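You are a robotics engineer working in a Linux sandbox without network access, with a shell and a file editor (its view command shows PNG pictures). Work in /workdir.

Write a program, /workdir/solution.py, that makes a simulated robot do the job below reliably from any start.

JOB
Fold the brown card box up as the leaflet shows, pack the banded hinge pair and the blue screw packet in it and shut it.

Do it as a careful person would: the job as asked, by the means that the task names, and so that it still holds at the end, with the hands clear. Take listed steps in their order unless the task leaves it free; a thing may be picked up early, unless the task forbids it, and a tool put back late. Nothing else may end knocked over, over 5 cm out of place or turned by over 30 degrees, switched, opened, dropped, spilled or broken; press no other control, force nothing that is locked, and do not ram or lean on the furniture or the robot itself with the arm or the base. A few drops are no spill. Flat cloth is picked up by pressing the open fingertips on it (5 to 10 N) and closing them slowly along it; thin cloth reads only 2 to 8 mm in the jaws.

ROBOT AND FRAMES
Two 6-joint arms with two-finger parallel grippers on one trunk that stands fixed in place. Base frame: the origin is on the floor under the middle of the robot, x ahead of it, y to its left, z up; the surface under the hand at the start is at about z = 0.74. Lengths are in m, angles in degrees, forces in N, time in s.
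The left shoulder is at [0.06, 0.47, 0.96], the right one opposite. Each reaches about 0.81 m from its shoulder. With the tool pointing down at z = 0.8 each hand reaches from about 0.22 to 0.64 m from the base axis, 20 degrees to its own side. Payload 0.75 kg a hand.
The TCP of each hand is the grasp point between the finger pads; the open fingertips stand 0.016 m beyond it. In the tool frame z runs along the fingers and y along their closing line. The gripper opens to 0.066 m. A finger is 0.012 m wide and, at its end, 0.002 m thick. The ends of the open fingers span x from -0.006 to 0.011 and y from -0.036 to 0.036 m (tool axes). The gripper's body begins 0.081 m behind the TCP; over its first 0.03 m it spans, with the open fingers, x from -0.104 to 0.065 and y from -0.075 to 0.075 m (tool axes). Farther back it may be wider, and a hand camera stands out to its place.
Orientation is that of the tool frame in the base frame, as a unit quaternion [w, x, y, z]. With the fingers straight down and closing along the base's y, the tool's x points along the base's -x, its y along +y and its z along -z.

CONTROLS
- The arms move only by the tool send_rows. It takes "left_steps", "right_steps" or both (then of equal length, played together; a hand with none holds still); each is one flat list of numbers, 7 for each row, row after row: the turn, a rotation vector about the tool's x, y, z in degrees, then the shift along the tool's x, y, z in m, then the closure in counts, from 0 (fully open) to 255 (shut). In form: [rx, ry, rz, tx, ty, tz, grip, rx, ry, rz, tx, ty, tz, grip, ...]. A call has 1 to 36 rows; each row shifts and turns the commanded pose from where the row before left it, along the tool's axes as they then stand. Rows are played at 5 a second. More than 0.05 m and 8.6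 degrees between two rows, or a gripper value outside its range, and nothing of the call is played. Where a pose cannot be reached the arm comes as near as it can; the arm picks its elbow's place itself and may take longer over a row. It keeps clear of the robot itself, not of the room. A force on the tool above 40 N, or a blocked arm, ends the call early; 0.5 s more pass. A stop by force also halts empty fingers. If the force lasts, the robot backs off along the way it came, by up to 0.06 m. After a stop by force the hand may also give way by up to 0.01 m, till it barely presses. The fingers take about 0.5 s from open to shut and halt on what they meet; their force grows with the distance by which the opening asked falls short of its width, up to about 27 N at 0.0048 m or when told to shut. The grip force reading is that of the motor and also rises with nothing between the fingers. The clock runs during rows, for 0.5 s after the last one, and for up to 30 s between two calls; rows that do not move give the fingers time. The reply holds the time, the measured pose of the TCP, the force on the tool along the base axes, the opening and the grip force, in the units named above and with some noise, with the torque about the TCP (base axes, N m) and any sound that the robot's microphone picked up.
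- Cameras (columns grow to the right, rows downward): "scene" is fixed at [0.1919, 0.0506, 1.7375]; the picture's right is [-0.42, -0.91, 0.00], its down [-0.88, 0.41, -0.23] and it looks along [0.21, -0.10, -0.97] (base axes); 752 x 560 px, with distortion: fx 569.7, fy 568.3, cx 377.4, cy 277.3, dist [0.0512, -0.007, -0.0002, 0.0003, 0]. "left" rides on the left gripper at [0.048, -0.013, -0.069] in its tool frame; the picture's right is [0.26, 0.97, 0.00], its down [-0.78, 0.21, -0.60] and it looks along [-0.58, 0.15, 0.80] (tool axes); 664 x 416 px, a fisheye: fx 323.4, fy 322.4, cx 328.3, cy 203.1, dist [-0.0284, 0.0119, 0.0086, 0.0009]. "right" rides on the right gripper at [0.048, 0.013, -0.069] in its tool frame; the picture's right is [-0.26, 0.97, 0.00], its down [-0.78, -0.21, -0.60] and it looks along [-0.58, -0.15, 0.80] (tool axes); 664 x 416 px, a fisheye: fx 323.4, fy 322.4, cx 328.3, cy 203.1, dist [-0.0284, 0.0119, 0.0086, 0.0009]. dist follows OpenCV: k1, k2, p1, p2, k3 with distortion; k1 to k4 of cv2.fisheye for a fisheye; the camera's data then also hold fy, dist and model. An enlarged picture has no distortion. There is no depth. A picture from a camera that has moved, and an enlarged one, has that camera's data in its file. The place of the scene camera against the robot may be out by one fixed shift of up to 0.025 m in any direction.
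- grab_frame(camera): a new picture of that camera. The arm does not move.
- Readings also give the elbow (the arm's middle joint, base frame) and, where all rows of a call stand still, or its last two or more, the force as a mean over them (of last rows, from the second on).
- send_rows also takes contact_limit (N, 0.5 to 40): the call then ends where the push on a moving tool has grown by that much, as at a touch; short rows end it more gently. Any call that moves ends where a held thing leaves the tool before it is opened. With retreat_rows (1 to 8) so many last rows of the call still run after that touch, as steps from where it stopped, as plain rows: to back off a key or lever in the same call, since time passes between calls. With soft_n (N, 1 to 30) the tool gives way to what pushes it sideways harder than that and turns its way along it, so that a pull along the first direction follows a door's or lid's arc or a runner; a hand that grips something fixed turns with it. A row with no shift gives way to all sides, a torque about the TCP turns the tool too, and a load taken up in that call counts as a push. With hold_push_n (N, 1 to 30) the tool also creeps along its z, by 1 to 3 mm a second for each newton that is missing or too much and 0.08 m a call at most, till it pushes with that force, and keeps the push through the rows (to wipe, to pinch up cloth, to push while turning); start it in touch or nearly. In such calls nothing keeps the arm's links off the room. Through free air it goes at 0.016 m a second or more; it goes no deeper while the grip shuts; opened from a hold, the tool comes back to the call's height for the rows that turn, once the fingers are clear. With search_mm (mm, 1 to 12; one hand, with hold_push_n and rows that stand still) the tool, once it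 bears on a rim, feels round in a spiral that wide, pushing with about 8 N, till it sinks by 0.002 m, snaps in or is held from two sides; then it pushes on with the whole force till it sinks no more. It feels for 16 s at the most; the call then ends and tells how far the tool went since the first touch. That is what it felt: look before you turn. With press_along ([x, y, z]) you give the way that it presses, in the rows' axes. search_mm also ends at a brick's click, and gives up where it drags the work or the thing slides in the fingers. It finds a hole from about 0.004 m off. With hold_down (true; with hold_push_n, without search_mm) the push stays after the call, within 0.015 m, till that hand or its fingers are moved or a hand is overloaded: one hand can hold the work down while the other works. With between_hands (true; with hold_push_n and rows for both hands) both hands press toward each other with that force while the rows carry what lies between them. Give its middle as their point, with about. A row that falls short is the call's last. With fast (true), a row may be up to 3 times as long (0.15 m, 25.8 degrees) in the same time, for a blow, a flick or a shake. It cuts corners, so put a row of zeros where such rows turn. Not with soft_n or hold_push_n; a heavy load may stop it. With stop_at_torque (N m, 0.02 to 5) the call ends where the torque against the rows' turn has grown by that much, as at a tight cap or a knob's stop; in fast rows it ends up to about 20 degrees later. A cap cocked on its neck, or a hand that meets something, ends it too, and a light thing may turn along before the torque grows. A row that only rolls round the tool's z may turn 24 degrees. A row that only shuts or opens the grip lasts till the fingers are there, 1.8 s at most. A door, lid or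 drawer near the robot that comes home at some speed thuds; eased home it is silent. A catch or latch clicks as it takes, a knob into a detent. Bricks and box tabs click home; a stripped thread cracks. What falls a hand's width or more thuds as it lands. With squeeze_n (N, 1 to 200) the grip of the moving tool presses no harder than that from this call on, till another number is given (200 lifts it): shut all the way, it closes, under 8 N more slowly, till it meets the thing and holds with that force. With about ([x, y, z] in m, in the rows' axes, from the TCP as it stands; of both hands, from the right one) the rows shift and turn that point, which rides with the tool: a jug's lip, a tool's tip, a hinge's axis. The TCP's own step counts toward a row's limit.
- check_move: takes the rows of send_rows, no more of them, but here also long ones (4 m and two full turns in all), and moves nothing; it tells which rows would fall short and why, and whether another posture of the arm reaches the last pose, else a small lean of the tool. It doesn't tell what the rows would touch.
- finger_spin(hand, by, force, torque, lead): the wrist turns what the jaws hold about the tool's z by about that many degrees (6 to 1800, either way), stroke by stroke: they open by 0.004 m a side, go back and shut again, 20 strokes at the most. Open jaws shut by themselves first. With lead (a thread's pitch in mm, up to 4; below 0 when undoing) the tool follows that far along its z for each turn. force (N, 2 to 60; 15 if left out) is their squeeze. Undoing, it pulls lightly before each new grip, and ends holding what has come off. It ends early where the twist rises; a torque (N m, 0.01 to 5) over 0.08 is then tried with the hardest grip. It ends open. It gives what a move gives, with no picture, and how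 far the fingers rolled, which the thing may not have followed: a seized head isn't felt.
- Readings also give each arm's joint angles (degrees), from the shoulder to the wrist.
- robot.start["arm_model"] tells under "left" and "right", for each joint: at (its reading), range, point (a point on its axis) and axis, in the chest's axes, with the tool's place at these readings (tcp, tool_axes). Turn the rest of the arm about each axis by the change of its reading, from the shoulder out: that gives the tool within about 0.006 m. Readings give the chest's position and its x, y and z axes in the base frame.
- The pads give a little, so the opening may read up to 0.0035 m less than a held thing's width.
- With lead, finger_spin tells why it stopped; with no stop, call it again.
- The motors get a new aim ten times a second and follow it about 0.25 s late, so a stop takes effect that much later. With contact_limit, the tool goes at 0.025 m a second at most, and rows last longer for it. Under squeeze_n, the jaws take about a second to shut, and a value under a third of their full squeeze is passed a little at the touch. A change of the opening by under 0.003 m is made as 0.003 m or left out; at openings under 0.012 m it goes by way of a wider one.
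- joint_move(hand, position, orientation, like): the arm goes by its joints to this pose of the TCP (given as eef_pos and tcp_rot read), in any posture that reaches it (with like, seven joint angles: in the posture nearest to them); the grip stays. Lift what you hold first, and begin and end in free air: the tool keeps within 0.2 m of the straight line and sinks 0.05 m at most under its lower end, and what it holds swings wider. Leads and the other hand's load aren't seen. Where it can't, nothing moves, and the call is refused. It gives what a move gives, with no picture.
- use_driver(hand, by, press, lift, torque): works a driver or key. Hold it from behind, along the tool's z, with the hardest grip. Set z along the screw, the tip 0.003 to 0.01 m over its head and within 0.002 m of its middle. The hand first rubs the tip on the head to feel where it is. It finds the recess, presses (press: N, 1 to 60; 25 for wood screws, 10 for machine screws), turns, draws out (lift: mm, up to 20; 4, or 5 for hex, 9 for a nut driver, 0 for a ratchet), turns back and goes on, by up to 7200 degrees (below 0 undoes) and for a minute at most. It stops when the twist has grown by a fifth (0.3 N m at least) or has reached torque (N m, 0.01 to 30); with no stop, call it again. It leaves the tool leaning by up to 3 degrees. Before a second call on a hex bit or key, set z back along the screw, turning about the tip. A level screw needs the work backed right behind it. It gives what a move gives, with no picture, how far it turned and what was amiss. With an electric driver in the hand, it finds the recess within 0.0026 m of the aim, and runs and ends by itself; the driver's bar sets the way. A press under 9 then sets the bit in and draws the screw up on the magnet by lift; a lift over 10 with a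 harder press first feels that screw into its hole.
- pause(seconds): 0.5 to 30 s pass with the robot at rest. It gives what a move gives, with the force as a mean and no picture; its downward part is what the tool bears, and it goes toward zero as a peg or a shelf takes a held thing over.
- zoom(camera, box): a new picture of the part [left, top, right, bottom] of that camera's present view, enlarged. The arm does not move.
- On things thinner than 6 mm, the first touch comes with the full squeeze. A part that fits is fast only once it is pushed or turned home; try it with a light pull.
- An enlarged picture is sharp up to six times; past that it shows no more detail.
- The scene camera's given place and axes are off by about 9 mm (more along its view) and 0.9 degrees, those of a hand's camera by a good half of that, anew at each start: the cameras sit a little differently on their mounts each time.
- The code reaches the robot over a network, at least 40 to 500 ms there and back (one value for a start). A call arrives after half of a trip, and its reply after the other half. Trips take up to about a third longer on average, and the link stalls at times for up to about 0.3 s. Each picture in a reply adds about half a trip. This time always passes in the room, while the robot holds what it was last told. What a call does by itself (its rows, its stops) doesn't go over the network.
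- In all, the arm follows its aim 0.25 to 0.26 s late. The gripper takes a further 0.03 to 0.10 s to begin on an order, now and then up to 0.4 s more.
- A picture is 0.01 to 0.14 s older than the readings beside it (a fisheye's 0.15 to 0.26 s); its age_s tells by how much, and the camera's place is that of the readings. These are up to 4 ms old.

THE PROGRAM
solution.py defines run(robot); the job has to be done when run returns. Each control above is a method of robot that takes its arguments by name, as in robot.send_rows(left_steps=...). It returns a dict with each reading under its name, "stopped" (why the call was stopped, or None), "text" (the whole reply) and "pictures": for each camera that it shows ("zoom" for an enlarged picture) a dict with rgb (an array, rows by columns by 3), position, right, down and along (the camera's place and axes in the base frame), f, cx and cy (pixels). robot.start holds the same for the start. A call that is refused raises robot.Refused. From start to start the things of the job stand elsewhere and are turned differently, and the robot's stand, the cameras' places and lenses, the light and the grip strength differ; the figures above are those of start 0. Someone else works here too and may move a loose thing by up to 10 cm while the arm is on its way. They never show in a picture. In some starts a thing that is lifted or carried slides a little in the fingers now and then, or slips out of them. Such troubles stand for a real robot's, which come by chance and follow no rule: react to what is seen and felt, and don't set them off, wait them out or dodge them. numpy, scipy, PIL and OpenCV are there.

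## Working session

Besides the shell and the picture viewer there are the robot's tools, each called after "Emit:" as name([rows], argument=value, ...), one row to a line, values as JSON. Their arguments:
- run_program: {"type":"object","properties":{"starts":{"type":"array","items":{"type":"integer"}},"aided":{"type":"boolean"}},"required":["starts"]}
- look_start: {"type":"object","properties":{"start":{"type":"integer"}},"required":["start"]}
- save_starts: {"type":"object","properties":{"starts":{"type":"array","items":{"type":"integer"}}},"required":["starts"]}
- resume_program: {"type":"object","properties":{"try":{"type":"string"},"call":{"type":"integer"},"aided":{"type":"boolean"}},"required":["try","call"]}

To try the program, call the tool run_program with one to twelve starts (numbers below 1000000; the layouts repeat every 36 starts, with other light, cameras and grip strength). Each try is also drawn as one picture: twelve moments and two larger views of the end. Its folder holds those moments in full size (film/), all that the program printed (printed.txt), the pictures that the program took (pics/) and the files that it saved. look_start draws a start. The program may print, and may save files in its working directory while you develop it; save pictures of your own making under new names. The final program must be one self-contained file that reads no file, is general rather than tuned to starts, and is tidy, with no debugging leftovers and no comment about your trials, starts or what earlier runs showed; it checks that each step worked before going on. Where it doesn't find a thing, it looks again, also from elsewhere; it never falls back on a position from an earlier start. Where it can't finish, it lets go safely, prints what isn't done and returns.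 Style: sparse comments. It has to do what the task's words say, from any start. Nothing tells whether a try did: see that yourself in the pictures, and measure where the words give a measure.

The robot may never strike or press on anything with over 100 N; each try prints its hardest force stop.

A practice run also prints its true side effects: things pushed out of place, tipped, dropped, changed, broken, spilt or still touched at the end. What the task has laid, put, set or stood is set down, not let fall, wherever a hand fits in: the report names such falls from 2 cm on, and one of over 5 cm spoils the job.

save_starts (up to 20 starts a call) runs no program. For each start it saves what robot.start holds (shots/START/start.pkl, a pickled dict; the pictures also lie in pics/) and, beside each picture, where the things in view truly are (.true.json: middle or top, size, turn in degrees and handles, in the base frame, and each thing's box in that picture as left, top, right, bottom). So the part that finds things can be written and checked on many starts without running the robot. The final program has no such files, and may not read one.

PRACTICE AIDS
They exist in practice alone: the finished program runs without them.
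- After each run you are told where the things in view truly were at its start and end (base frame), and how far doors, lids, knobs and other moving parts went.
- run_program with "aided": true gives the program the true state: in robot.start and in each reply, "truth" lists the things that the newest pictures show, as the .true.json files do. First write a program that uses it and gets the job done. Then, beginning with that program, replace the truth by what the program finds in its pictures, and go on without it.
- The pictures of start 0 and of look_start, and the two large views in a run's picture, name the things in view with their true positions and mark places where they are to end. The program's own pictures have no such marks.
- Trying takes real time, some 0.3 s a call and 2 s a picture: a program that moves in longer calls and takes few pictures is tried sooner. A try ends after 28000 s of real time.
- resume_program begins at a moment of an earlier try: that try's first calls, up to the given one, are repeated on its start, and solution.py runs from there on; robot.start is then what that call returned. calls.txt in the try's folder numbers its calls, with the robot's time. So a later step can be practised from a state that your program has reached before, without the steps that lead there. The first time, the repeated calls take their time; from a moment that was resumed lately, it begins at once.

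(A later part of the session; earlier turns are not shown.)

```bash
cd /workdir; wc -l src/*.py; cat src/a_kin.py src/b_box.py
```

```text
  315 src/a_kin.py
   85 src/b_box.py
  155 src/c_eye.py
  177 src/d_look.py
  343 src/e_fold.py
  245 src/f_items.py
  184 src/g_job.py
 1504 total
"""Folds the card box, packs the hinge pair and the screw packet, and shuts it. Lengths are in mm, angles in degrees."""
import re
from collections import namedtuple
from itertools import product

import cv2
import numpy as np
from scipy import ndimage, optimize
from scipy.spatial.transform import Rotation

X, Y, Z = np.eye(3)
TABLE = 740.0
HANDS = ('left', 'right')


class Failed(Exception):
    """A step of the job cannot be done."""


class Upset(Failed):
    """A move was stopped or did not find what it expected; it may be tried again."""


def sin(a):
    return np.sin(np.radians(a))


def cos(a):
    return np.cos(np.radians(a))


def atan(y, x):
    return np.degrees(np.arctan2(y, x))


def wrap(a, period=360):
    return (a + period / 2) % period - period / 2


def vec(*v):
    return np.array(v, float)


def norm(v):
    return float(np.linalg.norm(v))


def turn(v):
    return cv2.Rodrigues(np.radians(np.asarray(v, float)))[0]


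def turn_vector(R):
    return np.degrees(Rotation.from_matrix(R).as_rotvec())


def rx(a):
    return turn(X * a)


def ry(a):
    return turn(Y * a)


def rz(a):
    return turn(Z * a)


# ---------------------------------------------------------------- arms

UPPER_ARM, ELBOW_SKEW, FOREARM, HAND_LENGTH = 305.9, 11.23, 300.0, 199.7
FLANGE = ry(90)
TIP = vec(2.5, 0, 16)
OPEN = 66.0
STIFFNESS = 1000 * vec(4.5, 7, 3.8, 1.3, 2.5, 0.25)
LOWEST, HIGHEST = vec(-170, -100, 5, -170, -100, -170), vec(170, 69, 174, 170, 122, 170)

# The hand as balls in the tool frame: x, y, z, radius.
HAND_BALLS = vec((2, 0, 0, 16), (2, 0, -30, 28), (2, 0, -62, 38), (2, 52, -89, 30), (2, -52, -89, 30), (0, 0, -105, 38),
                 (0, 0, -150, 36), (-78, 0, -112, 33), (-45, 0, -120, 25), (54, 0, -76, 27))

Way = namedtuple('Way', 'tip R gap force', defaults=(None, np.zeros(3)))


def shifted(way, by):
    return way._replace(tip=way.tip + by)


def relaxed(way):
    return way._replace(force=np.zeros(3))


def tool(azimuth, tilt, roll=0):
    """Fingers leaning from straight down toward the azimuth; at roll 0 the closing line is level."""
    return rz(azimuth) @ ry(180 - tilt) @ rz(roll)


class Arm:
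    """Kinematics of one arm, and the command that brings its soft joints to a wanted pose."""

    def __init__(self, name, reading):
        self.name = name
        self.side = -1 if name == 'left' else 1
        self.shoulder = vec(60, -470 * self.side, 960)
        self.offset, self.mount_error = np.zeros(6), np.zeros(6)
        self.way = Way(None, None, OPEN)
        self.restart(reading)
        (p, R), (eye, axes) = self.forward(self.q), picture_pose(reading['pictures'][name])
        self.mount = R.T @ (eye - p), R.T @ axes

    def chain(self, q):
        s = self.side
        A = rz(s * q[0])
        elbow = self.shoulder + A @ ry(q[1] + ELBOW_SKEW)[:, 2] * UPPER_ARM
        B = A @ ry(q[1] + q[2] - 90)
        wrist = elbow + B[:, 0] * FOREARM
        C = B @ rx(s * q[3])
        D = C @ ry(q[4])
        R = D @ rx(s * q[5]) @ FLANGE
        axes = np.array([s * Z, A[:, 1], A[:, 1], s * B[:, 0], C[:, 1], s * D[:, 0]])
        return wrist + R[:, 2] * HAND_LENGTH, R, axes, np.array([self.shoulder] * 2 + [elbow] + [wrist] * 3)

    def forward(self, q):
        return self.chain(q)[:2]

    def inverse(self, p, R, like):
        s = self.side
        w = p - R[:, 2] * HAND_LENGTH - self.shoulder
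        d = norm(w)
        if d >= UPPER_ARM + FOREARM:
            return None
        azimuth = atan(w[1], w[0])
        a = np.degrees(np.arccos((UPPER_ARM ** 2 + d * d - FOREARM ** 2) / (2 * UPPER_ARM * d)))
        b = np.degrees(np.arccos((UPPER_ARM ** 2 + FOREARM ** 2 - d * d) / (2 * UPPER_ARM * FOREARM)))
        q2, q3 = atan(np.hypot(w[0], w[1]), w[2]) - a - ELBOW_SKEW, 180 - b + ELBOW_SKEW
        M = (rz(azimuth) @ ry(q2 + q3 - 90)).T @ R @ FLANGE.T
        q4, q5, q6 = atan(M[1, 0], -M[2, 0]), np.degrees(np.arccos(np.clip(M[0, 0], -1, 1))), atan(M[0, 1], M[0, 2])
        both = [vec(s * azimuth, q2, q3, s * q4, q5, s * q6),
                vec(s * azimuth, q2, q3, s * wrap(q4 + 180), -q5, s * wrap(q6 + 180))]
        return both[0] if like is None else min(both, key=lambda q: np.abs(q - like).sum())

    def joints(self, reading):
        w, x, y, z = reading[self.name + '_tcp_rot']
        rough = np.delete(np.array(reading[self.name + '_joint angles'], float), 2)
        q = self.inverse(1000 * np.array(reading[self.name + '_eef_pos']), Rotation.from_quat([x, y, z, w]).as_matrix(), rough)
        return rough if q is None else q

    def tip_at(self, q):
        p, R = self.forward(q + self.offset)
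        return p + R @ TIP, R

    def seat(self, error=None):
        """The camera in the tool frame."""
        error = self.mount_error if error is None else error
        return self.mount[0] + error[:3], self.mount[1] @ turn(error[3:6])

    def camera(self, q, errors=None):
        p, R = self.forward(q + (self.offset if errors is None else errors[:6]))
        eye, axes = self.seat(None if errors is None else errors[6:12])
        return p + R @ eye, R @ axes

    def gaze(self, target, R, distance):
        """The way from which the hand's camera sees the target between its open fingertips."""
        eye = self.seat()[0] - TIP
        return Way(target - R @ eye * (1 - distance / norm(eye)), R, OPEN)

    def balls(self, q):
        p, R, _, points = self.chain(q + self.offset)
        links = np.vstack([np.linspace(points[3], points[2], 7), np.linspace(points[2], points[0], 6)[1:]])
        return np.vstack([np.c_[p + HAND_BALLS[:, :3] @ R.T, HAND_BALLS[:, 3]], np.c_[links, np.full(len(links), 48)]])

    def within(self, q, margin=4):
        return q is not None and bool(np.all((q > LOWEST + margin) & (q < HIGHEST - margin)))

    def joints_for(self, tip, R, like=None):
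        q = self.inverse(tip - R @ TIP, R, like)
        return None if q is None else q - self.offset

    def reaches(self, tip, R):
        q = self.joints_for(tip, R)
        return self.within(q) and norm(self.chain(q)[3][3] - self.shoulder) < 590

    def leaning(self, tips, least=0, most=48, skew=0):
        """The most upright tool that reaches these points and the air above them, or None."""
        out = np.mean(tips, 0) - self.shoulder
        tools = (tool(atan(out[1], out[0]) + skew, tilt) for tilt in range(least, most + 1, 3))
        return next((R for R in tools if all(self.reaches(tip + up * Z, R) for tip in tips for up in (0, 90))), None)

    def sag(self, q):
        """The joints' give under gravity, and the half width of their friction band."""
        p, _, _, points = self.chain(q)
        out = rz(self.side * q[0])[:, 0] / 1000
        a, b, c = np.diff(np.array([points[0], points[2], points[3], p]) @ out)
        load = a + 0.893 * b + 0.281 * c
        return -vec(0, 3.07 * load, 1.116 * (b + 0.253 * c), 0, 1.07 * c, 0), vec(0.13, 0.33 + 1.81 * load, 0.43, 0.135, 0.176, 0.14)

    def restart(self, reading):
        self.q = self.joints(reading)
        self.drag, self.travel = vec(0, 0.225, 0.338, 0, 0.353, 0), np.zeros(6)
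        give, band = self.sag(self.q)
        self.command = self.forward(self.q + give + band * self.drag)
        self.way = Way(*self.tip_at(self.q), self.way.gap)

    def settle(self, reading):
        """In free air: correct the kept command by what the reading shows."""
        q = self.joints(reading)
        aim = self.inverse(*self.command, q)
        if aim is not None:
            give, band = self.sag(q)
            self.drag = np.where(np.abs(self.travel) > 1, self.drag, np.clip((aim - q - give) / band, -1, 1))
            self.command = self.forward(q + give + band * self.drag)
        self.q = q
        self.way = Way(*self.tip_at(q), self.way.gap)

    def solve(self, way, like=None):
        q = self.joints_for(way.tip, way.R, like)
        if q is None:
            raise Upset(f'the {self.name} hand cannot reach its work')
        return q

    def row(self, way):
        q = self.solve(way, self.q)
        p, R, axes, points = self.chain(q)
        push = np.cross(axes, p + R @ TIP - points) @ way.force / STIFFNESS
        step = q - self.q
        self.drag = np.clip(self.drag + (step + np.clip(0.2 * push, -0.15, 0.15)) / 0.08, -1, 1)
        self.travel = step + np.where(step * self.travel < 0, 0, self.travel)
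        self.q, self.way = q, way
        give, band = self.sag(q)
        (p0, R0), (p1, R1) = self.command, self.forward(q + give + band * self.drag + push)
        r, t = turn_vector(R0.T @ R1), R0.T @ (p1 - p0)
        over = max(norm(r) / 8.4, norm(t) / 49, 1)
        self.command = p0 + R0 @ t / over, R0 @ turn(r / over)
        return [*(r / over), *(t / over / 1000), np.clip(255 * (1 - way.gap / OPEN), 0, 255)]

    def line(self, ways, speed=25, spin=6, rows=1):
        """Ways cut into rows; a gap of 0 shuts the fingers at once."""
        path, a, q = [], self.way, self.q
        for b in ways:
            b = b._replace(gap=a.gap) if b.gap is None else b
            r = turn_vector(a.R.T @ b.R)
            ramp = a.gap > 0 and b.gap > 0
            before, q = q, self.solve(b, q)
            n = max(rows, int(np.ceil(max(norm(b.tip - a.tip) / speed, norm(r) / spin, np.abs(q - before).max() / 9))))
            for t in np.arange(1, n + 1) / n:
                path.append(Way(a.tip + (b.tip - a.tip) * t, a.R @ turn(r * t),
                                a.gap + (b.gap - a.gap) * t if ramp else b.gap, a.force + (b.force - a.force) * t))
            a = b
        return path

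    def swing(self, way):
        """A move by the joints."""
        q = self.solve(way)
        n = 2 + int(max(norm(way.tip - self.way.tip) / 30, np.abs(q - self.q).max() / 5, norm(turn_vector(way.R @ self.way.R.T)) / 5))
        gap = self.way.gap if way.gap is None else way.gap
        return [Way(*self.tip_at(self.q + (q - self.q) * t), gap) for t in np.arange(1, n + 1) / n]


class Rig:
    """Both arms, played together."""

    def __init__(self, robot):
        self.robot, self.reading = robot, robot.start
        self.arms = {h: Arm(h, robot.start) for h in HANDS}
        self.heard = ''

    def play(self, paths, carrying=False, **options):
        """Plays the rows. Card that springs out of a pinch is no reason to stop."""
        n = max(len(p) for p in paths.values()) + 1
        for h, p in paths.items():
            for way in p:
                self.arms[h].solve(way)
            p = p + p[-1:] * (n - len(p))
            paths[h] = [b._replace(gap=a.gap) for a, b in zip([self.arms[h].way] + p, p)]
        i = 0
        while i < n:
            steps = {h + '_steps': [float(x) for way in p[i:i + 36] for x in self.arms[h].row(way)] for h, p in paths.items()}
            self.note(self.robot.send_rows(**steps, **options))
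            why = self.reading['stopped']
            if not why and 'out of reach' not in self.reading['text']:
                i += 36
                continue
            pressing = {h: [arm.way] * n for h, arm in self.arms.items() if arm.way.force.any()}
            for arm in self.arms.values():
                arm.restart(self.reading)
            if carrying or 'left the tool' not in (why or ''):
                raise Upset(why or 'a hand fell short')
            paths = {**pressing, **paths}
            i = min(i + int(re.search(r'row (\d+)', why)[1]), n - 1)

    def note(self, reading):
        self.reading = reading
        self.heard += reading['text'] + '\n'

    def move(self, hand, *ways, speed=25, spin=6, rows=1, **options):
        self.play({hand: self.arms[hand].line(ways, speed, spin, rows)}, **options)

    def swing(self, **goals):
        self.play({h: self.arms[h].swing(way) for h, way in goals.items()})
        for h in goals:
            self.settle(h)

    def settle(self, hand):
        self.arms[hand].settle(self.reading)

    def wait(self, seconds):
        self.note(self.robot.pause(seconds=seconds))

    def gap(self, hand):
        return 1000 * self.reading[hand + '_grip_width']

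    def tip(self, hand):
        return self.arms[hand].tip_at(self.arms[hand].joints(self.reading))

    def miss(self, hand):
        return self.tip(hand)[0] - self.arms[hand].way.tip
# ---------------------------------------------------------------- the blank

CARD = 3.0
MIDDLE = vec(0, 58, 0)
# Box frame: origin under the middle of the floor, +y toward the lid. Each panel: parent, a point on its crease, outward direction, outline.
Panel = namedtuple('Panel', 'parent crease out outline')


def mirrored(outline):
    return [(-x, y) for x, y in outline[::-1]]


def symmetric(*half):
    return list(half) + mirrored(half)


PANELS = {
    'floor': Panel(None, (0, 0), (0, 1), symmetric((86.5, -71.6), (86.5, 71.6))),
    'front wall': Panel('floor', (0, -71.6), (0, -1), symmetric((87.8, -121.7), (87.8, -76.8), (86.5, -71.6))),
    'wall top': Panel('front wall', (0, -121.7), (0, -1), symmetric((83.7, -128.3), (83.9, -121.7))),
    'inner wall': Panel('wall top', (0, -128.3), (0, -1), symmetric((80.7, -175), (83.7, -128.3))),
    'back wall': Panel('floor', (0, 71.6), (0, 1), symmetric((86.6, 71.6), (86.6, 121.6))),
    'lid': Panel('back wall', (0, 121.6), (0, 1), symmetric((82.5, 121.6), (82.5, 254.5))),
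    'flap': Panel('lid', (0, 254.5), (0, 1), symmetric((77.3, 254.5), (65.8, 295.7)))}
for side, sign, flip in (('far', 1, list), ('near', -1, mirrored)):
    PANELS.update({
        f'{side} side': Panel('floor', (86.5 * sign, 10), (sign, 0), flip([(86.5, -68.2), (136.5, -68.2), (136.5, 68.2), (86.5, 68.2)])),
        f'{side} front ear': Panel(f'{side} side', (86.5 * sign, -68.2), (0, -1),
                                   flip([(89.5, -68.2), (89.5, -127.2), (124.6, -127.2), (134.6, -107.2), (134.6, -68.2)])),
        f'{side} back ear': Panel(f'{side} side', (86.5 * sign, 68.2), (0, 1),
                                  flip([(89.5, 68.2), (134.6, 68.2), (134.6, 105.2), (124.6, 125.2), (89.5, 125.2)])),
        f'{side} wing': Panel('lid', (82.3 * sign, 202), (sign, 0), flip([(82.5, 127.6), (90.6, 129), (98.9, 134.8), (107.3, 144.3),
                                                                       (115.9, 157.4), (124.3, 173.5), (124.3, 231.1), (82.5, 247.3)])),
        f'{side} tab': Panel('inner wall', (0, -175), (0, -1), flip([(30, -175), (31.9, -178), (63.1, -178), (65, -175)]))})


def both_faces(outline, step=None):
    ring = np.array(outline, float)
    if step:
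        ring = np.vstack([np.linspace(a, b, int(norm(b - a) / step) + 1, endpoint=False) for a, b in zip(ring, np.roll(ring, -1, 0))])
    return np.vstack([np.c_[ring, np.full(len(ring), z)] for z in (0, CARD)])


CORNERS = {name: both_faces(panel.outline) for name, panel in PANELS.items()}
EDGES = {name: both_faces(panel.outline, 5) for name, panel in PANELS.items()}


class Box(namedtuple('Box', 'x y yaw angles')):
    """Where the box stands, and how far each crease is folded."""

    @property
    def origin(self):
        return vec(self.x, self.y, TABLE)

    def point(self, p):
        return self.origin + np.asarray(p, float) @ rz(self.yaw).T

    def local(self, p):
        return (np.asarray(p, float) - self.origin) @ rz(self.yaw)

    def way(self, tip, R, gap=None, force=(0, 0, 0)):
        return Way(self.point(tip), rz(self.yaw) @ R, gap, rz(self.yaw) @ np.asarray(force, float))

    def toward(self, goal, t):
        """That part of the way to the goal, turning about the middle of the blank."""
        yaw = self.yaw + t * wrap(goal.yaw - self.yaw)
        x, y, _ = (1 - t) * self.point(MIDDLE) + t * goal.point(MIDDLE) - rz(yaw) @ MIDDLE
        return self._replace(x=x, y=y, yaw=wrap(yaw))

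    def angle(self, name):
        return self.angles.get(name, 0.0)

    def folded(self, angles):
        return self._replace(angles={**self.angles, **angles})

    def place(self, points):
        """Points given per panel on the flat blank, as they now stand in the base frame."""
        frames = {None: (self.origin, rz(self.yaw))}
        for name, (parent, crease, out, _) in PANELS.items():
            t, R = frames[parent]
            if self.angle(name):
                pivot, Q = vec(*crease, CARD / 2), turn(vec(out[1], -out[0], 0) * self.angle(name))
                t, R = t + R @ (pivot - Q @ pivot), R @ Q
            frames[name] = t, R
        return {name: frames[name][0] + p @ frames[name][1].T for name, p in points.items()}
```

```bash
cd /workdir; cat src/e_fold.py
```

```text
# ---------------------------------------------------------------- folding

# Panels that one hand lifts off the table: their width, and how far behind the crease the inner finger stands to press them over.
WIDTH = {'side': 50, 'wing': 42, 'flap': 41.2, 'wall': 46.7}
FRONT = ('front wall', 'wall top', 'inner wall')
SPRUNG, LOCKED = dict(zip(FRONT, (55, 40, 65))), dict(zip(FRONT, (90, 80, 100)))
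# As the inner wall is rolled over: the angles of the wall's top and of the inner wall, and how far out on that the finger lies.
ROLL = (6, 24, 34), (14, 42, 33), (26, 56, 30), (36, 78, 27), (40, 98, 28), (46, 112, 29), (56, 118, 30)
# Where two hands may press on the blank to turn it: near corners, so that each load bears right under its finger.
SPOTS = symmetric((60, 130), (56, -118), (120, 56), (120, -56), (112, 220))


def over_front(lean):
    """The right hand astride the front wall; it also leans to the side, away from where its wrist would lock."""
    return rx(lean) @ tool(0, np.interp(lean, (8, 34), (18, -4)))


class Folder(Looker):
    """The single moves of folding. Ways are given in the box's frame."""

    def at(self, *way, **more):
        return self.box.way(*way, **more)

    def come(self, hand, way, over, short=7):
        idle = self.arms[other(hand)].way.tip[2] > TABLE + 200
        self.swing(**{hand: shifted(way, over)}, **{other(hand): PARKED[other(hand)]} if idle else {})
        self.move(hand, shifted(way, over * short / norm(over)), speed=13)
        self.settle(hand)

    def leave(self, hand, by=Z * 90):
        way = relaxed(self.arms[hand].way)
        self.move(hand, way, shifted(way, by), speed=15, rows=2)

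    def back_out(self):
        """Lets go, and draws each hand that is at work back along its fingers."""
        for hand, arm in self.arms.items():
            way = relaxed(arm.way)._replace(gap=min(self.gap(hand) + 12, OPEN))
            if way.tip[2] < TABLE + 200:
                for goal in (way, shifted(way, -45 * way.R[:, 2]), shifted(way, -45 * way.R[:, 2] + 50 * Z)):
                    try:
                        self.move(hand, goal, speed=10, rows=4)
                    except Upset:
                        pass

    def hold(self, hand, spot, R, gap=OPEN, force=20):
        way = self.at((*spot, CARD + 6 * abs(R[2, 0])), R, gap)
        self.come(hand, way, Z * 90)
        self.move(hand, way, way._replace(force=-force * Z), speed=3, rows=3)

    def tow(self, goal, *hands):
        """Slides the box under the hands that press or grip it."""
        box, twist = self.box, wrap(goal.yaw - self.box.yaw)
        n = 2 + int(norm(goal.point(MIDDLE) - box.point(MIDDLE)) / 8 + abs(twist) / 4)
        ways = {h: self.arms[h].way for h in hands}
        self.play({h: [way._replace(tip=box.toward(goal, t).point(box.local(way.tip)), R=rz(t * twist * (len(hands) == 1)) @ way.R)
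                       for t in np.arange(1, n + 1) / n] for h, way in ways.items()})
        self.box = goal
        self.play({h: self.arms[h].line([shifted(self.arms[h].way, -np.clip(self.miss(h), -20, 20) * (1.2, 1.2, 0))], rows=4) for h in hands})

    def slide(self, x, y):
        self.hold('left', (0, 10), tool(-90 - self.box.yaw, 0), force=10)
        self.tow(self.box._replace(x=x, y=y), 'left')
        self.leave('left')

    def swivel(self, goal):
        """Each hand presses on one end of the blank, and together they turn it."""
        box = self.box

        def merit(spots):
            left, right = (np.array([box.toward(goal, t).point((*spot, 0)) for t in (0, 0.5, 1)]) for spot in spots)
            too_near, too_far = 285 - min(*left[:, 0], *right[:, 0]), max(map(norm, right - self.arms['right'].shoulder)) - 715
            return min(*(left - right)[:, 1], 240) - 3 * max(too_near, 0) - max(too_far, 0) - 0.3 * norm(np.mean(spots, 0))

        spots = max(product(SPOTS, SPOTS), key=merit)
        R = self.arms['right'].leaning([b.point((*spots[1], CARD)) for b in (box, goal)], 6)
        if R is None:
            return self.slide(min(box.x, goal.x), min(box.y, goal.y))
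        self.hold('left', spots[0], tool(-90 - box.yaw, 15), 0, 10)
        self.hold('right', spots[1], rz(-box.yaw) @ R, 0, 10)
        self.tow(goal, *HANDS)
        self.leave('right')
        self.leave('left')

    def square_tray(self):
        way = self.at((-20, -68, 28), tool(0, 0), 36)
        self.come('right', way, Z * 70, 0)
        self.move('right', way._replace(gap=0), rows=6, squeeze_n=20)
        self.tow(self.box._replace(yaw=0), 'right')
        self.release()

    def release(self):
        way = relaxed(self.arms['right'].way)
        self.move('right', *[way._replace(gap=gap) for gap in (13, 18, 24, 34)], rows=2)
        self.leave('right', Z * 70)

    def straddle(self, name):
        """Ways of a hand astride a crease: the inner fingertip stands on the card behind it, and the hand leans about that tip."""
        crease, out = vec(*PANELS[name].crease, 0), vec(*PANELS[name].out, 0)
        upright = tool(-90 if out[0] else 0, 0)

        def way(lean, gap, back, z=CARD, push=18):
            Q = turn(np.cross(out, Z) * lean)
            return self.at(crease - out * back + Z * z + Q @ out * gap / 2, Q @ upright, gap, -push * Z)
        return way, WIDTH[name.split()[-1]]

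    def lift_edge(self, name):
        """With both fingertips down, one on the table, the jaws close on the flat panel's edge and roll it up."""
        (astride, width), back = self.straddle(name), 4
        wide, out = width + back + 6, rz(self.box.yaw) @ vec(*PANELS[name].out, 0)

        def level(lean, gap=wide, push=24, pull=0):
            way = astride(lean, gap, back, max(CARD, -gap * sin(lean)) + 0.8, push)
            return way._replace(force=way.force - pull * out)

        lean = -4
        self.come('left', level(lean, push=0), Z * 75)
        self.move('left', level(lean, push=0), level(lean), speed=3, rows=3)
        for step in range(12):
            on_outer = np.cross(Z, out) @ self.reading['left_moment'] > 0.1
            if on_outer and step:
                break
            lean += -2 if on_outer else 0.6
            self.move('left', level(lean))
        self.move('left', level(lean, wide - 6, pull=4)._replace(gap=wide - 15), rows=5, squeeze_n=9)
        gap = self.gap('left')
        self.move('left', level(8, gap + 1, pull=5)._replace(gap=gap - 9), level(42, gap - 1, pull=5)._replace(gap=width - 10), spin=4)
        self.let_go(astride, 42, back)

    def let_go(self, astride, lean, back):
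        gap = self.gap('left')
        self.move('left', astride(lean, gap, back, push=9), rows=2)
        self.move('left', astride(lean - 5, OPEN, back, push=9), rows=int((OPEN - gap) / 4) + 1)
        self.move('left', astride(lean - 5, OPEN, back, push=0), astride(lean - 8, OPEN, back - 2, 9, 0),
                  astride(0, OPEN, back - 2, 11, 0), rows=2)
        self.leave('left')

    def close_in(self, name, back):
        """Sets the outer pad against the raised panel's edge and the inner finger down behind the crease."""
        (astride, width), angle = self.straddle(name), self.box.angle(name)
        span = width * cos(angle)
        gap = min(span + 1.5 * sin(angle) + back, OPEN)
        first = astride(0, OPEN, OPEN - span - 9, 9, 0)
        self.come('left', first, Z * 80)
        self.move('left', first, astride(0, gap, back + 4, 7, 0), speed=4, rows=2)
        self.move('left', astride(0, gap, back + 4, push=0), astride(0, gap, back + 4), rows=2)
        return lambda lean, gap, behind, *rest, **more: astride(lean, gap, behind + 4, *rest, **more)

    def stroke(self, name):
        """Takes a slightly raised panel by its edge and rolls it farther."""
        width, angle = self.straddle(name)[1], self.box.angle(name)
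        back = min(OPEN - width * cos(angle) - 3, 26)
        astride, ways = self.close_in(name, back), []
        for lean in np.linspace(0, 42, 7):
            rise = np.clip((width * sin(angle) - 1.5 * cos(angle) - 1.5 + back * sin(lean) + 1.5 * cos(lean)) / width, 0, 1)
            gap = width * np.sqrt(1 - rise ** 2) + 1.5 * rise + back * cos(lean) - 1.5 * sin(lean)
            if rise >= 0.93 and ways:
                break
            ways.append(astride(lean, gap - 1, back)._replace(gap=gap - 5))
        if rise > 0.85:
            lean = np.clip(lean, 32, 40)
            ways += [astride(lean, back * cos(lean) + gap, back) for gap in (14, 8, 2)]
        self.move('left', ways[0], *ways, spin=4, speed=3, rows=2, squeeze_n=9)
        self.let_go(astride, lean, back)

    def press_over(self, name, back, top, seconds):
        """Folds a half raised panel far past upright and holds it there, so that it springs back to upright."""
        radius, angle = 0.56 * self.straddle(name)[1], min(self.box.angle(name), 100)
        astride = self.close_in(name, back)

        def arc(a, push=18):
            u, z = radius * cos(a) + 1.5 * sin(a) + back, radius * sin(a) - 1.5 * cos(a) - 1.5
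            return astride(atan(z, u), min(np.hypot(u, z), OPEN), back, push=push)

        self.move('left', *map(arc, np.linspace(angle + 8, top, 10)), spin=4, rows=2, squeeze_n=20)
        self.wait(seconds)
        self.move('left', *[arc(a, 11) for a in np.linspace(top, 65, 12)], astride(10, OPEN, back, push=0),
                  astride(10, OPEN, back - 4, 8, 0), astride(0, OPEN, back - 14, 12, 0), astride(0, OPEN, back - 14, 100, 0), speed=14)

    def fold_ear(self, name):
        """The nearly shut fingers fork the ear and swing it in."""
        (x, y), end = PANELS[name].crease, PANELS[name].out[1]

        def fork(angle, gap):
            out = vec(-np.sign(x) * sin(angle), end * cos(angle), 0)
            azimuth = atan(out[1], out[0])
            return self.at(vec(x, y, 30) + 42 * out, tool(azimuth, 20) if x < 0 else tool(azimuth + 180, 0), gap)

        start = np.clip(self.box.angle(name), 0, 90)
        self.come('left', fork(start - 5, 36), Z * 60, 0)
        self.move('left', fork(start - 3, 5), rows=4)
        self.move('left', *[fork(a, 5) for a in np.linspace(start + 10, 158, 12)], spin=7)
        self.wait(12)
        rest = 95 if end > 0 else 86
        self.move('left', *[fork(a, 5) for a in np.linspace(146, rest, 5)], spin=7)
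        if end > 0:
            self.move('left', fork(rest, 0), rows=5, squeeze_n=12)
            self.move('left', shifted(fork(rest, 0), -7 * Z)._replace(force=-3 * Z), fork(rest, 0)._replace(tip=fork(rest, 0).tip - 5 * Z), rows=4)
        self.move('left', shifted(fork(rest - 3, 20), -5 * Z * (end > 0)), rows=3)
        self.leave('left', Z * 60)
        self.box = self.box.folded({name: 90})

    def scoop_front(self):
        """One finger slides under the lifted inner wall and raises the whole front."""
        Q = rx(50)

        def under(radius, angle):
            return self.at(vec(0, -71.6 - radius * cos(angle), 1.5 + radius * sin(angle)) + Q @ Y * OPEN / 2, Q @ tool(0, 0), OPEN)

        self.come('right', under(116, 6), vec(0, -2, 56), 0)
        self.move('right', under(108, 1.8), under(78, 2.5), speed=4)
        self.move('right', under(74, 11), under(71, 22), under(69, 35), speed=5)
        self.move('right', under(68, 50), under(67, 65), under(67, 80), under(67, 94), speed=8)
        self.wait(8)
        self.move('right', under(74, 80), under(78, 55), under(85, 40), under(120, 35), under(140, 50), speed=12)

    def rolling(self, wall, top, inner, out, push=0, clear=1):
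        """The upper fingertip lies on the inner wall, and the lower one stays just clear of the front wall."""
        t = wall + top + inner
        y = -71.6 - 50.1 * cos(wall) - 6.6 * cos(wall + top) - out * cos(t) - 2.5 * sin(t)
        z = 1.5 + 50.1 * sin(wall) + 6.6 * sin(wall + top) + out * sin(t) - 2.5 * cos(t)
        lean = np.clip((268 - t) * 0.62, 3, 46)
        gap = max((y + 73.1 + np.interp(t, (190, 224, 250), (7 * clear, 3 * clear, -1))) / cos(lean), 30 * (t < 180))
        return self.at(vec(-44, y, z) - rx(lean) @ Y * gap / 2, over_front(lean), gap, (0, 0, push * min(cos(t), 0)))

    def roll_front(self):
        """Stands the front wall up and rolls the inner wall over it."""
        wall, top, inner = map(self.box.angle, FRONT)
        self.come('right', self.rolling(max(wall - 23, 15), top, inner, 28), vec(0, -6, 62), 0)
        self.move('right', *[self.rolling(a, top + 1, inner + 2, 32) for a in np.linspace(wall - 10, 85, 6)], speed=7)
        self.box = self.box.folded(SPRUNG)
        for stage in ROLL:
            self.move('right', self.rolling(87 + 2 * (stage[0] > 30), *stage, 6), speed=3, spin=3, squeeze_n=200)

    def roll_again(self):
        """Once rolled, the inner wall hangs over: the lower finger has to stand the front wall up."""
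        def behind(wall):
            return self.at(vec(-44, -71.6 - 28 * cos(wall) - 2 * sin(wall), 1.5 + 28 * sin(wall) - 2 * cos(wall)) + rx(50) @ Y * OPEN / 2,
                           over_front(50), OPEN)

        self.come('right', behind(25), vec(0, -45, 40), 0)
        self.move('right', *map(behind, (45, 65, 86)), speed=4)
        for top, inner, out in ROLL[2:]:
            self.move('right', self.rolling(88, top, inner, out + 4, 6, 0), speed=3, spin=3, squeeze_n=200)

    def pinch_front(self):
        """Pinches the two walls together low down, where that leaves the ridge free."""
        def astride(z, gap):
            return self.at((-44, -73.3 + max(gap, 11) / 2, z), over_front(3), gap)

        self.move('right', astride(28, 21), astride(17, 21), speed=2, rows=3, squeeze_n=9)
        self.move('right', astride(17, 0), rows=6)
        if self.gap('right') > 12.5:
            self.move('right', astride(17, 0), astride(19, 0)._replace(force=8 * Z), astride(17, 0), rows=7, squeeze_n=200)
        if self.gap('right') < 4:
            raise Upset('the front wall is not in the pinch')

    def lock_front(self):
        """The flat side of the left fingers presses on the ridge until the tabs snap into their slots.

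        Easing the pinch lets the ridge sink, and easing the press lets tabs that have landed short slide on."""
        pinch = self.arms['right'].way
        self.leave('left', 40 * Z)
        self.box = self.box._replace(y=self.box.y + self.box.local(self.tip('right')[0])[1] + 69)
        way = self.at((46, -84, 60), tool(-90, 70), 0)
        self.move('left', shifted(way, vec(0, 55, 14)), shifted(way, 9 * Z), speed=12)
        self.settle('left')
        self.move('left', way, speed=3)
        for force, squeeze in (30, 9), (33, 27), (35, 6), (35, 27), (36, 9):
            self.move('left', shifted(way, -4 * Z)._replace(force=-force * Z), rows=9)
            if 'click' not in self.heard:
                self.move('right', *[pinch._replace(gap=gap) for gap in (14, 14, 0, 0)], rows=4, squeeze_n=squeeze)
            self.move('left', way, rows=5)
            if 'click' in self.heard:
                self.box = self.box.folded(LOCKED)
                break
        self.move('left', shifted(way, 10 * Z), shifted(way, vec(0, 55, 25)), speed=12, rows=2)
        self.leave('left', vec(0, 40, 60))
        self.release()

    def lift_lid(self):
        """Takes the lid by its flap and bends the back wall up."""
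        flap = self.box.angle('flap')

        def grip(wall, lid, bend, gap, out=16):
            slope = wall + lid
            tip = vec(35, 71.6 + 50 * cos(wall) + 132.9 * cos(slope) + out * cos(slope + bend),
                      1.5 + 50 * sin(wall) + 132.9 * sin(slope) + out * sin(slope + bend))
            return self.at(tip, rx(slope + bend - 90) @ tool(0, 0), gap)

        first = self.box.angle('back wall'), self.box.angle('lid'), flap
        self.come('left', grip(*first, 36), grip(*first, 36, 95).tip - grip(*first, 36).tip, 0)
        self.move('left', grip(*first, 0), rows=6, squeeze_n=12)
        self.move('left', *[grip(wall, min(wall / 4, 6), flap - wall / 3.5, 0) for wall in np.linspace(first[0], 77, 9)], speed=12, spin=4)
        self.wait(5)
        self.move('left', *[grip(wall, wall / 14, flap - wall / 5, 0) for wall in (65, 55, 42)], speed=12, spin=4)
        self.move('left', grip(40, 2, flap - 8, 24), rows=4)
        self.move('left', grip(38, 2, flap - 8, 24, 70), speed=12)
        self.box = self.box.folded({'back wall': 36, 'lid': 3, 'flap': flap - 8})

    def behind_lid(self, wall, lid, push=0, forward=0):
        """The upper finger lies on the lid's outside and the lower one behind the back wall."""
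        slope = wall + lid
        r = np.interp(slope, (40, 90, 150), (64, 50, 54))
        y, z = 71.6 + 50 * cos(wall) + r * cos(slope) + 2.5 * sin(slope), 1.5 + 50 * sin(wall) + r * sin(slope) - 2.5 * cos(slope)
        lean = np.interp(slope, (40, 90, 125, 155, 180), (72, 52, 48, 36, 24))
        gap = np.clip((np.interp(slope, (80, 110, 152, 165), (73.5, 105, 90, 73.5)) - y) / cos(lean), 6, OPEN)
        return self.at(vec(0, y, z) + rx(-lean) @ Y * gap / 2, rx(-lean) @ tool(0, 0), gap, (0, -push * sin(slope) - forward, push * cos(slope)))

    def lid_over(self):
        """The left hand brings the lid over, while the right one keeps the box from sliding."""
        wall, lid = self.box.angle('back wall'), self.box.angle('lid')
        self.come('right', self.at((0, -84, 40), tool(90, 44), 50), vec(0, -6, 90), 0)
        self.box = self.box._replace(y=max(self.box.y + 5, 92), yaw=0)
        self.move('right', self.at((0, -77, 38), tool(90, 44), 50), speed=3)
        way = self.behind_lid(wall - 3, lid - 8)
        self.swing(left=shifted(way, vec(0, 125, 75)))
        self.move('left', shifted(way, vec(0, 100, 35)), way, speed=12)
        self.move('left', *[self.behind_lid(wall + (90 - wall) * t, lid + 8 * t, 2) for t in np.linspace(0, 1, 6)], speed=7, spin=3)
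        self.move('left', *[self.behind_lid(91, a, 5, 2) for a in (20, 30, 38, 45, 50, 56) if a > min(lid + 8, 50)], speed=4, spin=3, squeeze_n=12)
        self.move('right', shifted(self.arms['right'].way, vec(0, -40, 25)), speed=8)
        self.move('left', self.behind_lid(91, 63, 5, 2), speed=3)

    def tuck(self):
        """The right fingertips bend the flap in behind the front wall, and the left hand shuts the lid on it."""
        def on_flap(slope, bend, push=0, down=27):
            a = bend - slope
            tip = vec(0, 71.6 - 132.9 * cos(slope) - down * cos(a) - 4.5 * sin(a), 51.6 + 132.9 * sin(slope) - down * sin(a) + 4.5 * cos(a))
            return self.at(tip, tool(90, 50), 50, (0, push, 0))

        flap = self.box.angle('flap')
        way = on_flap(30, flap - 15)
        self.move('right', shifted(way, vec(0, -35, 5)), way, speed=8)
        self.settle('right')
        self.move('right', on_flap(30, flap, 1), on_flap(30, flap + 15, 3), on_flap(26, 85, 5), on_flap(25, 97, 6), on_flap(24, 107, 6), speed=3)
        self.play({'right': self.arms['right'].line([on_flap(19, 106, 6, 26), on_flap(15, 104, 6, 25)], rows=5),
                   'left': self.arms['left'].line([self.behind_lid(91, 74, 5, 4)], rows=10)})
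        self.move('left', self.behind_lid(91, 78, 7, 2), speed=3)
        self.move('right', shifted(relaxed(self.arms['right'].way), vec(0, -25, 6)), speed=6)
        self.move('left', self.behind_lid(91, 90, 7), speed=3, spin=2)
        self.wait(20)
        self.leave('left', vec(0, 25, 50))
        self.leave('right', vec(0, -15, 50))
        self.box = self.box.folded({'back wall': 90, 'lid': 90, 'flap': 90})
```

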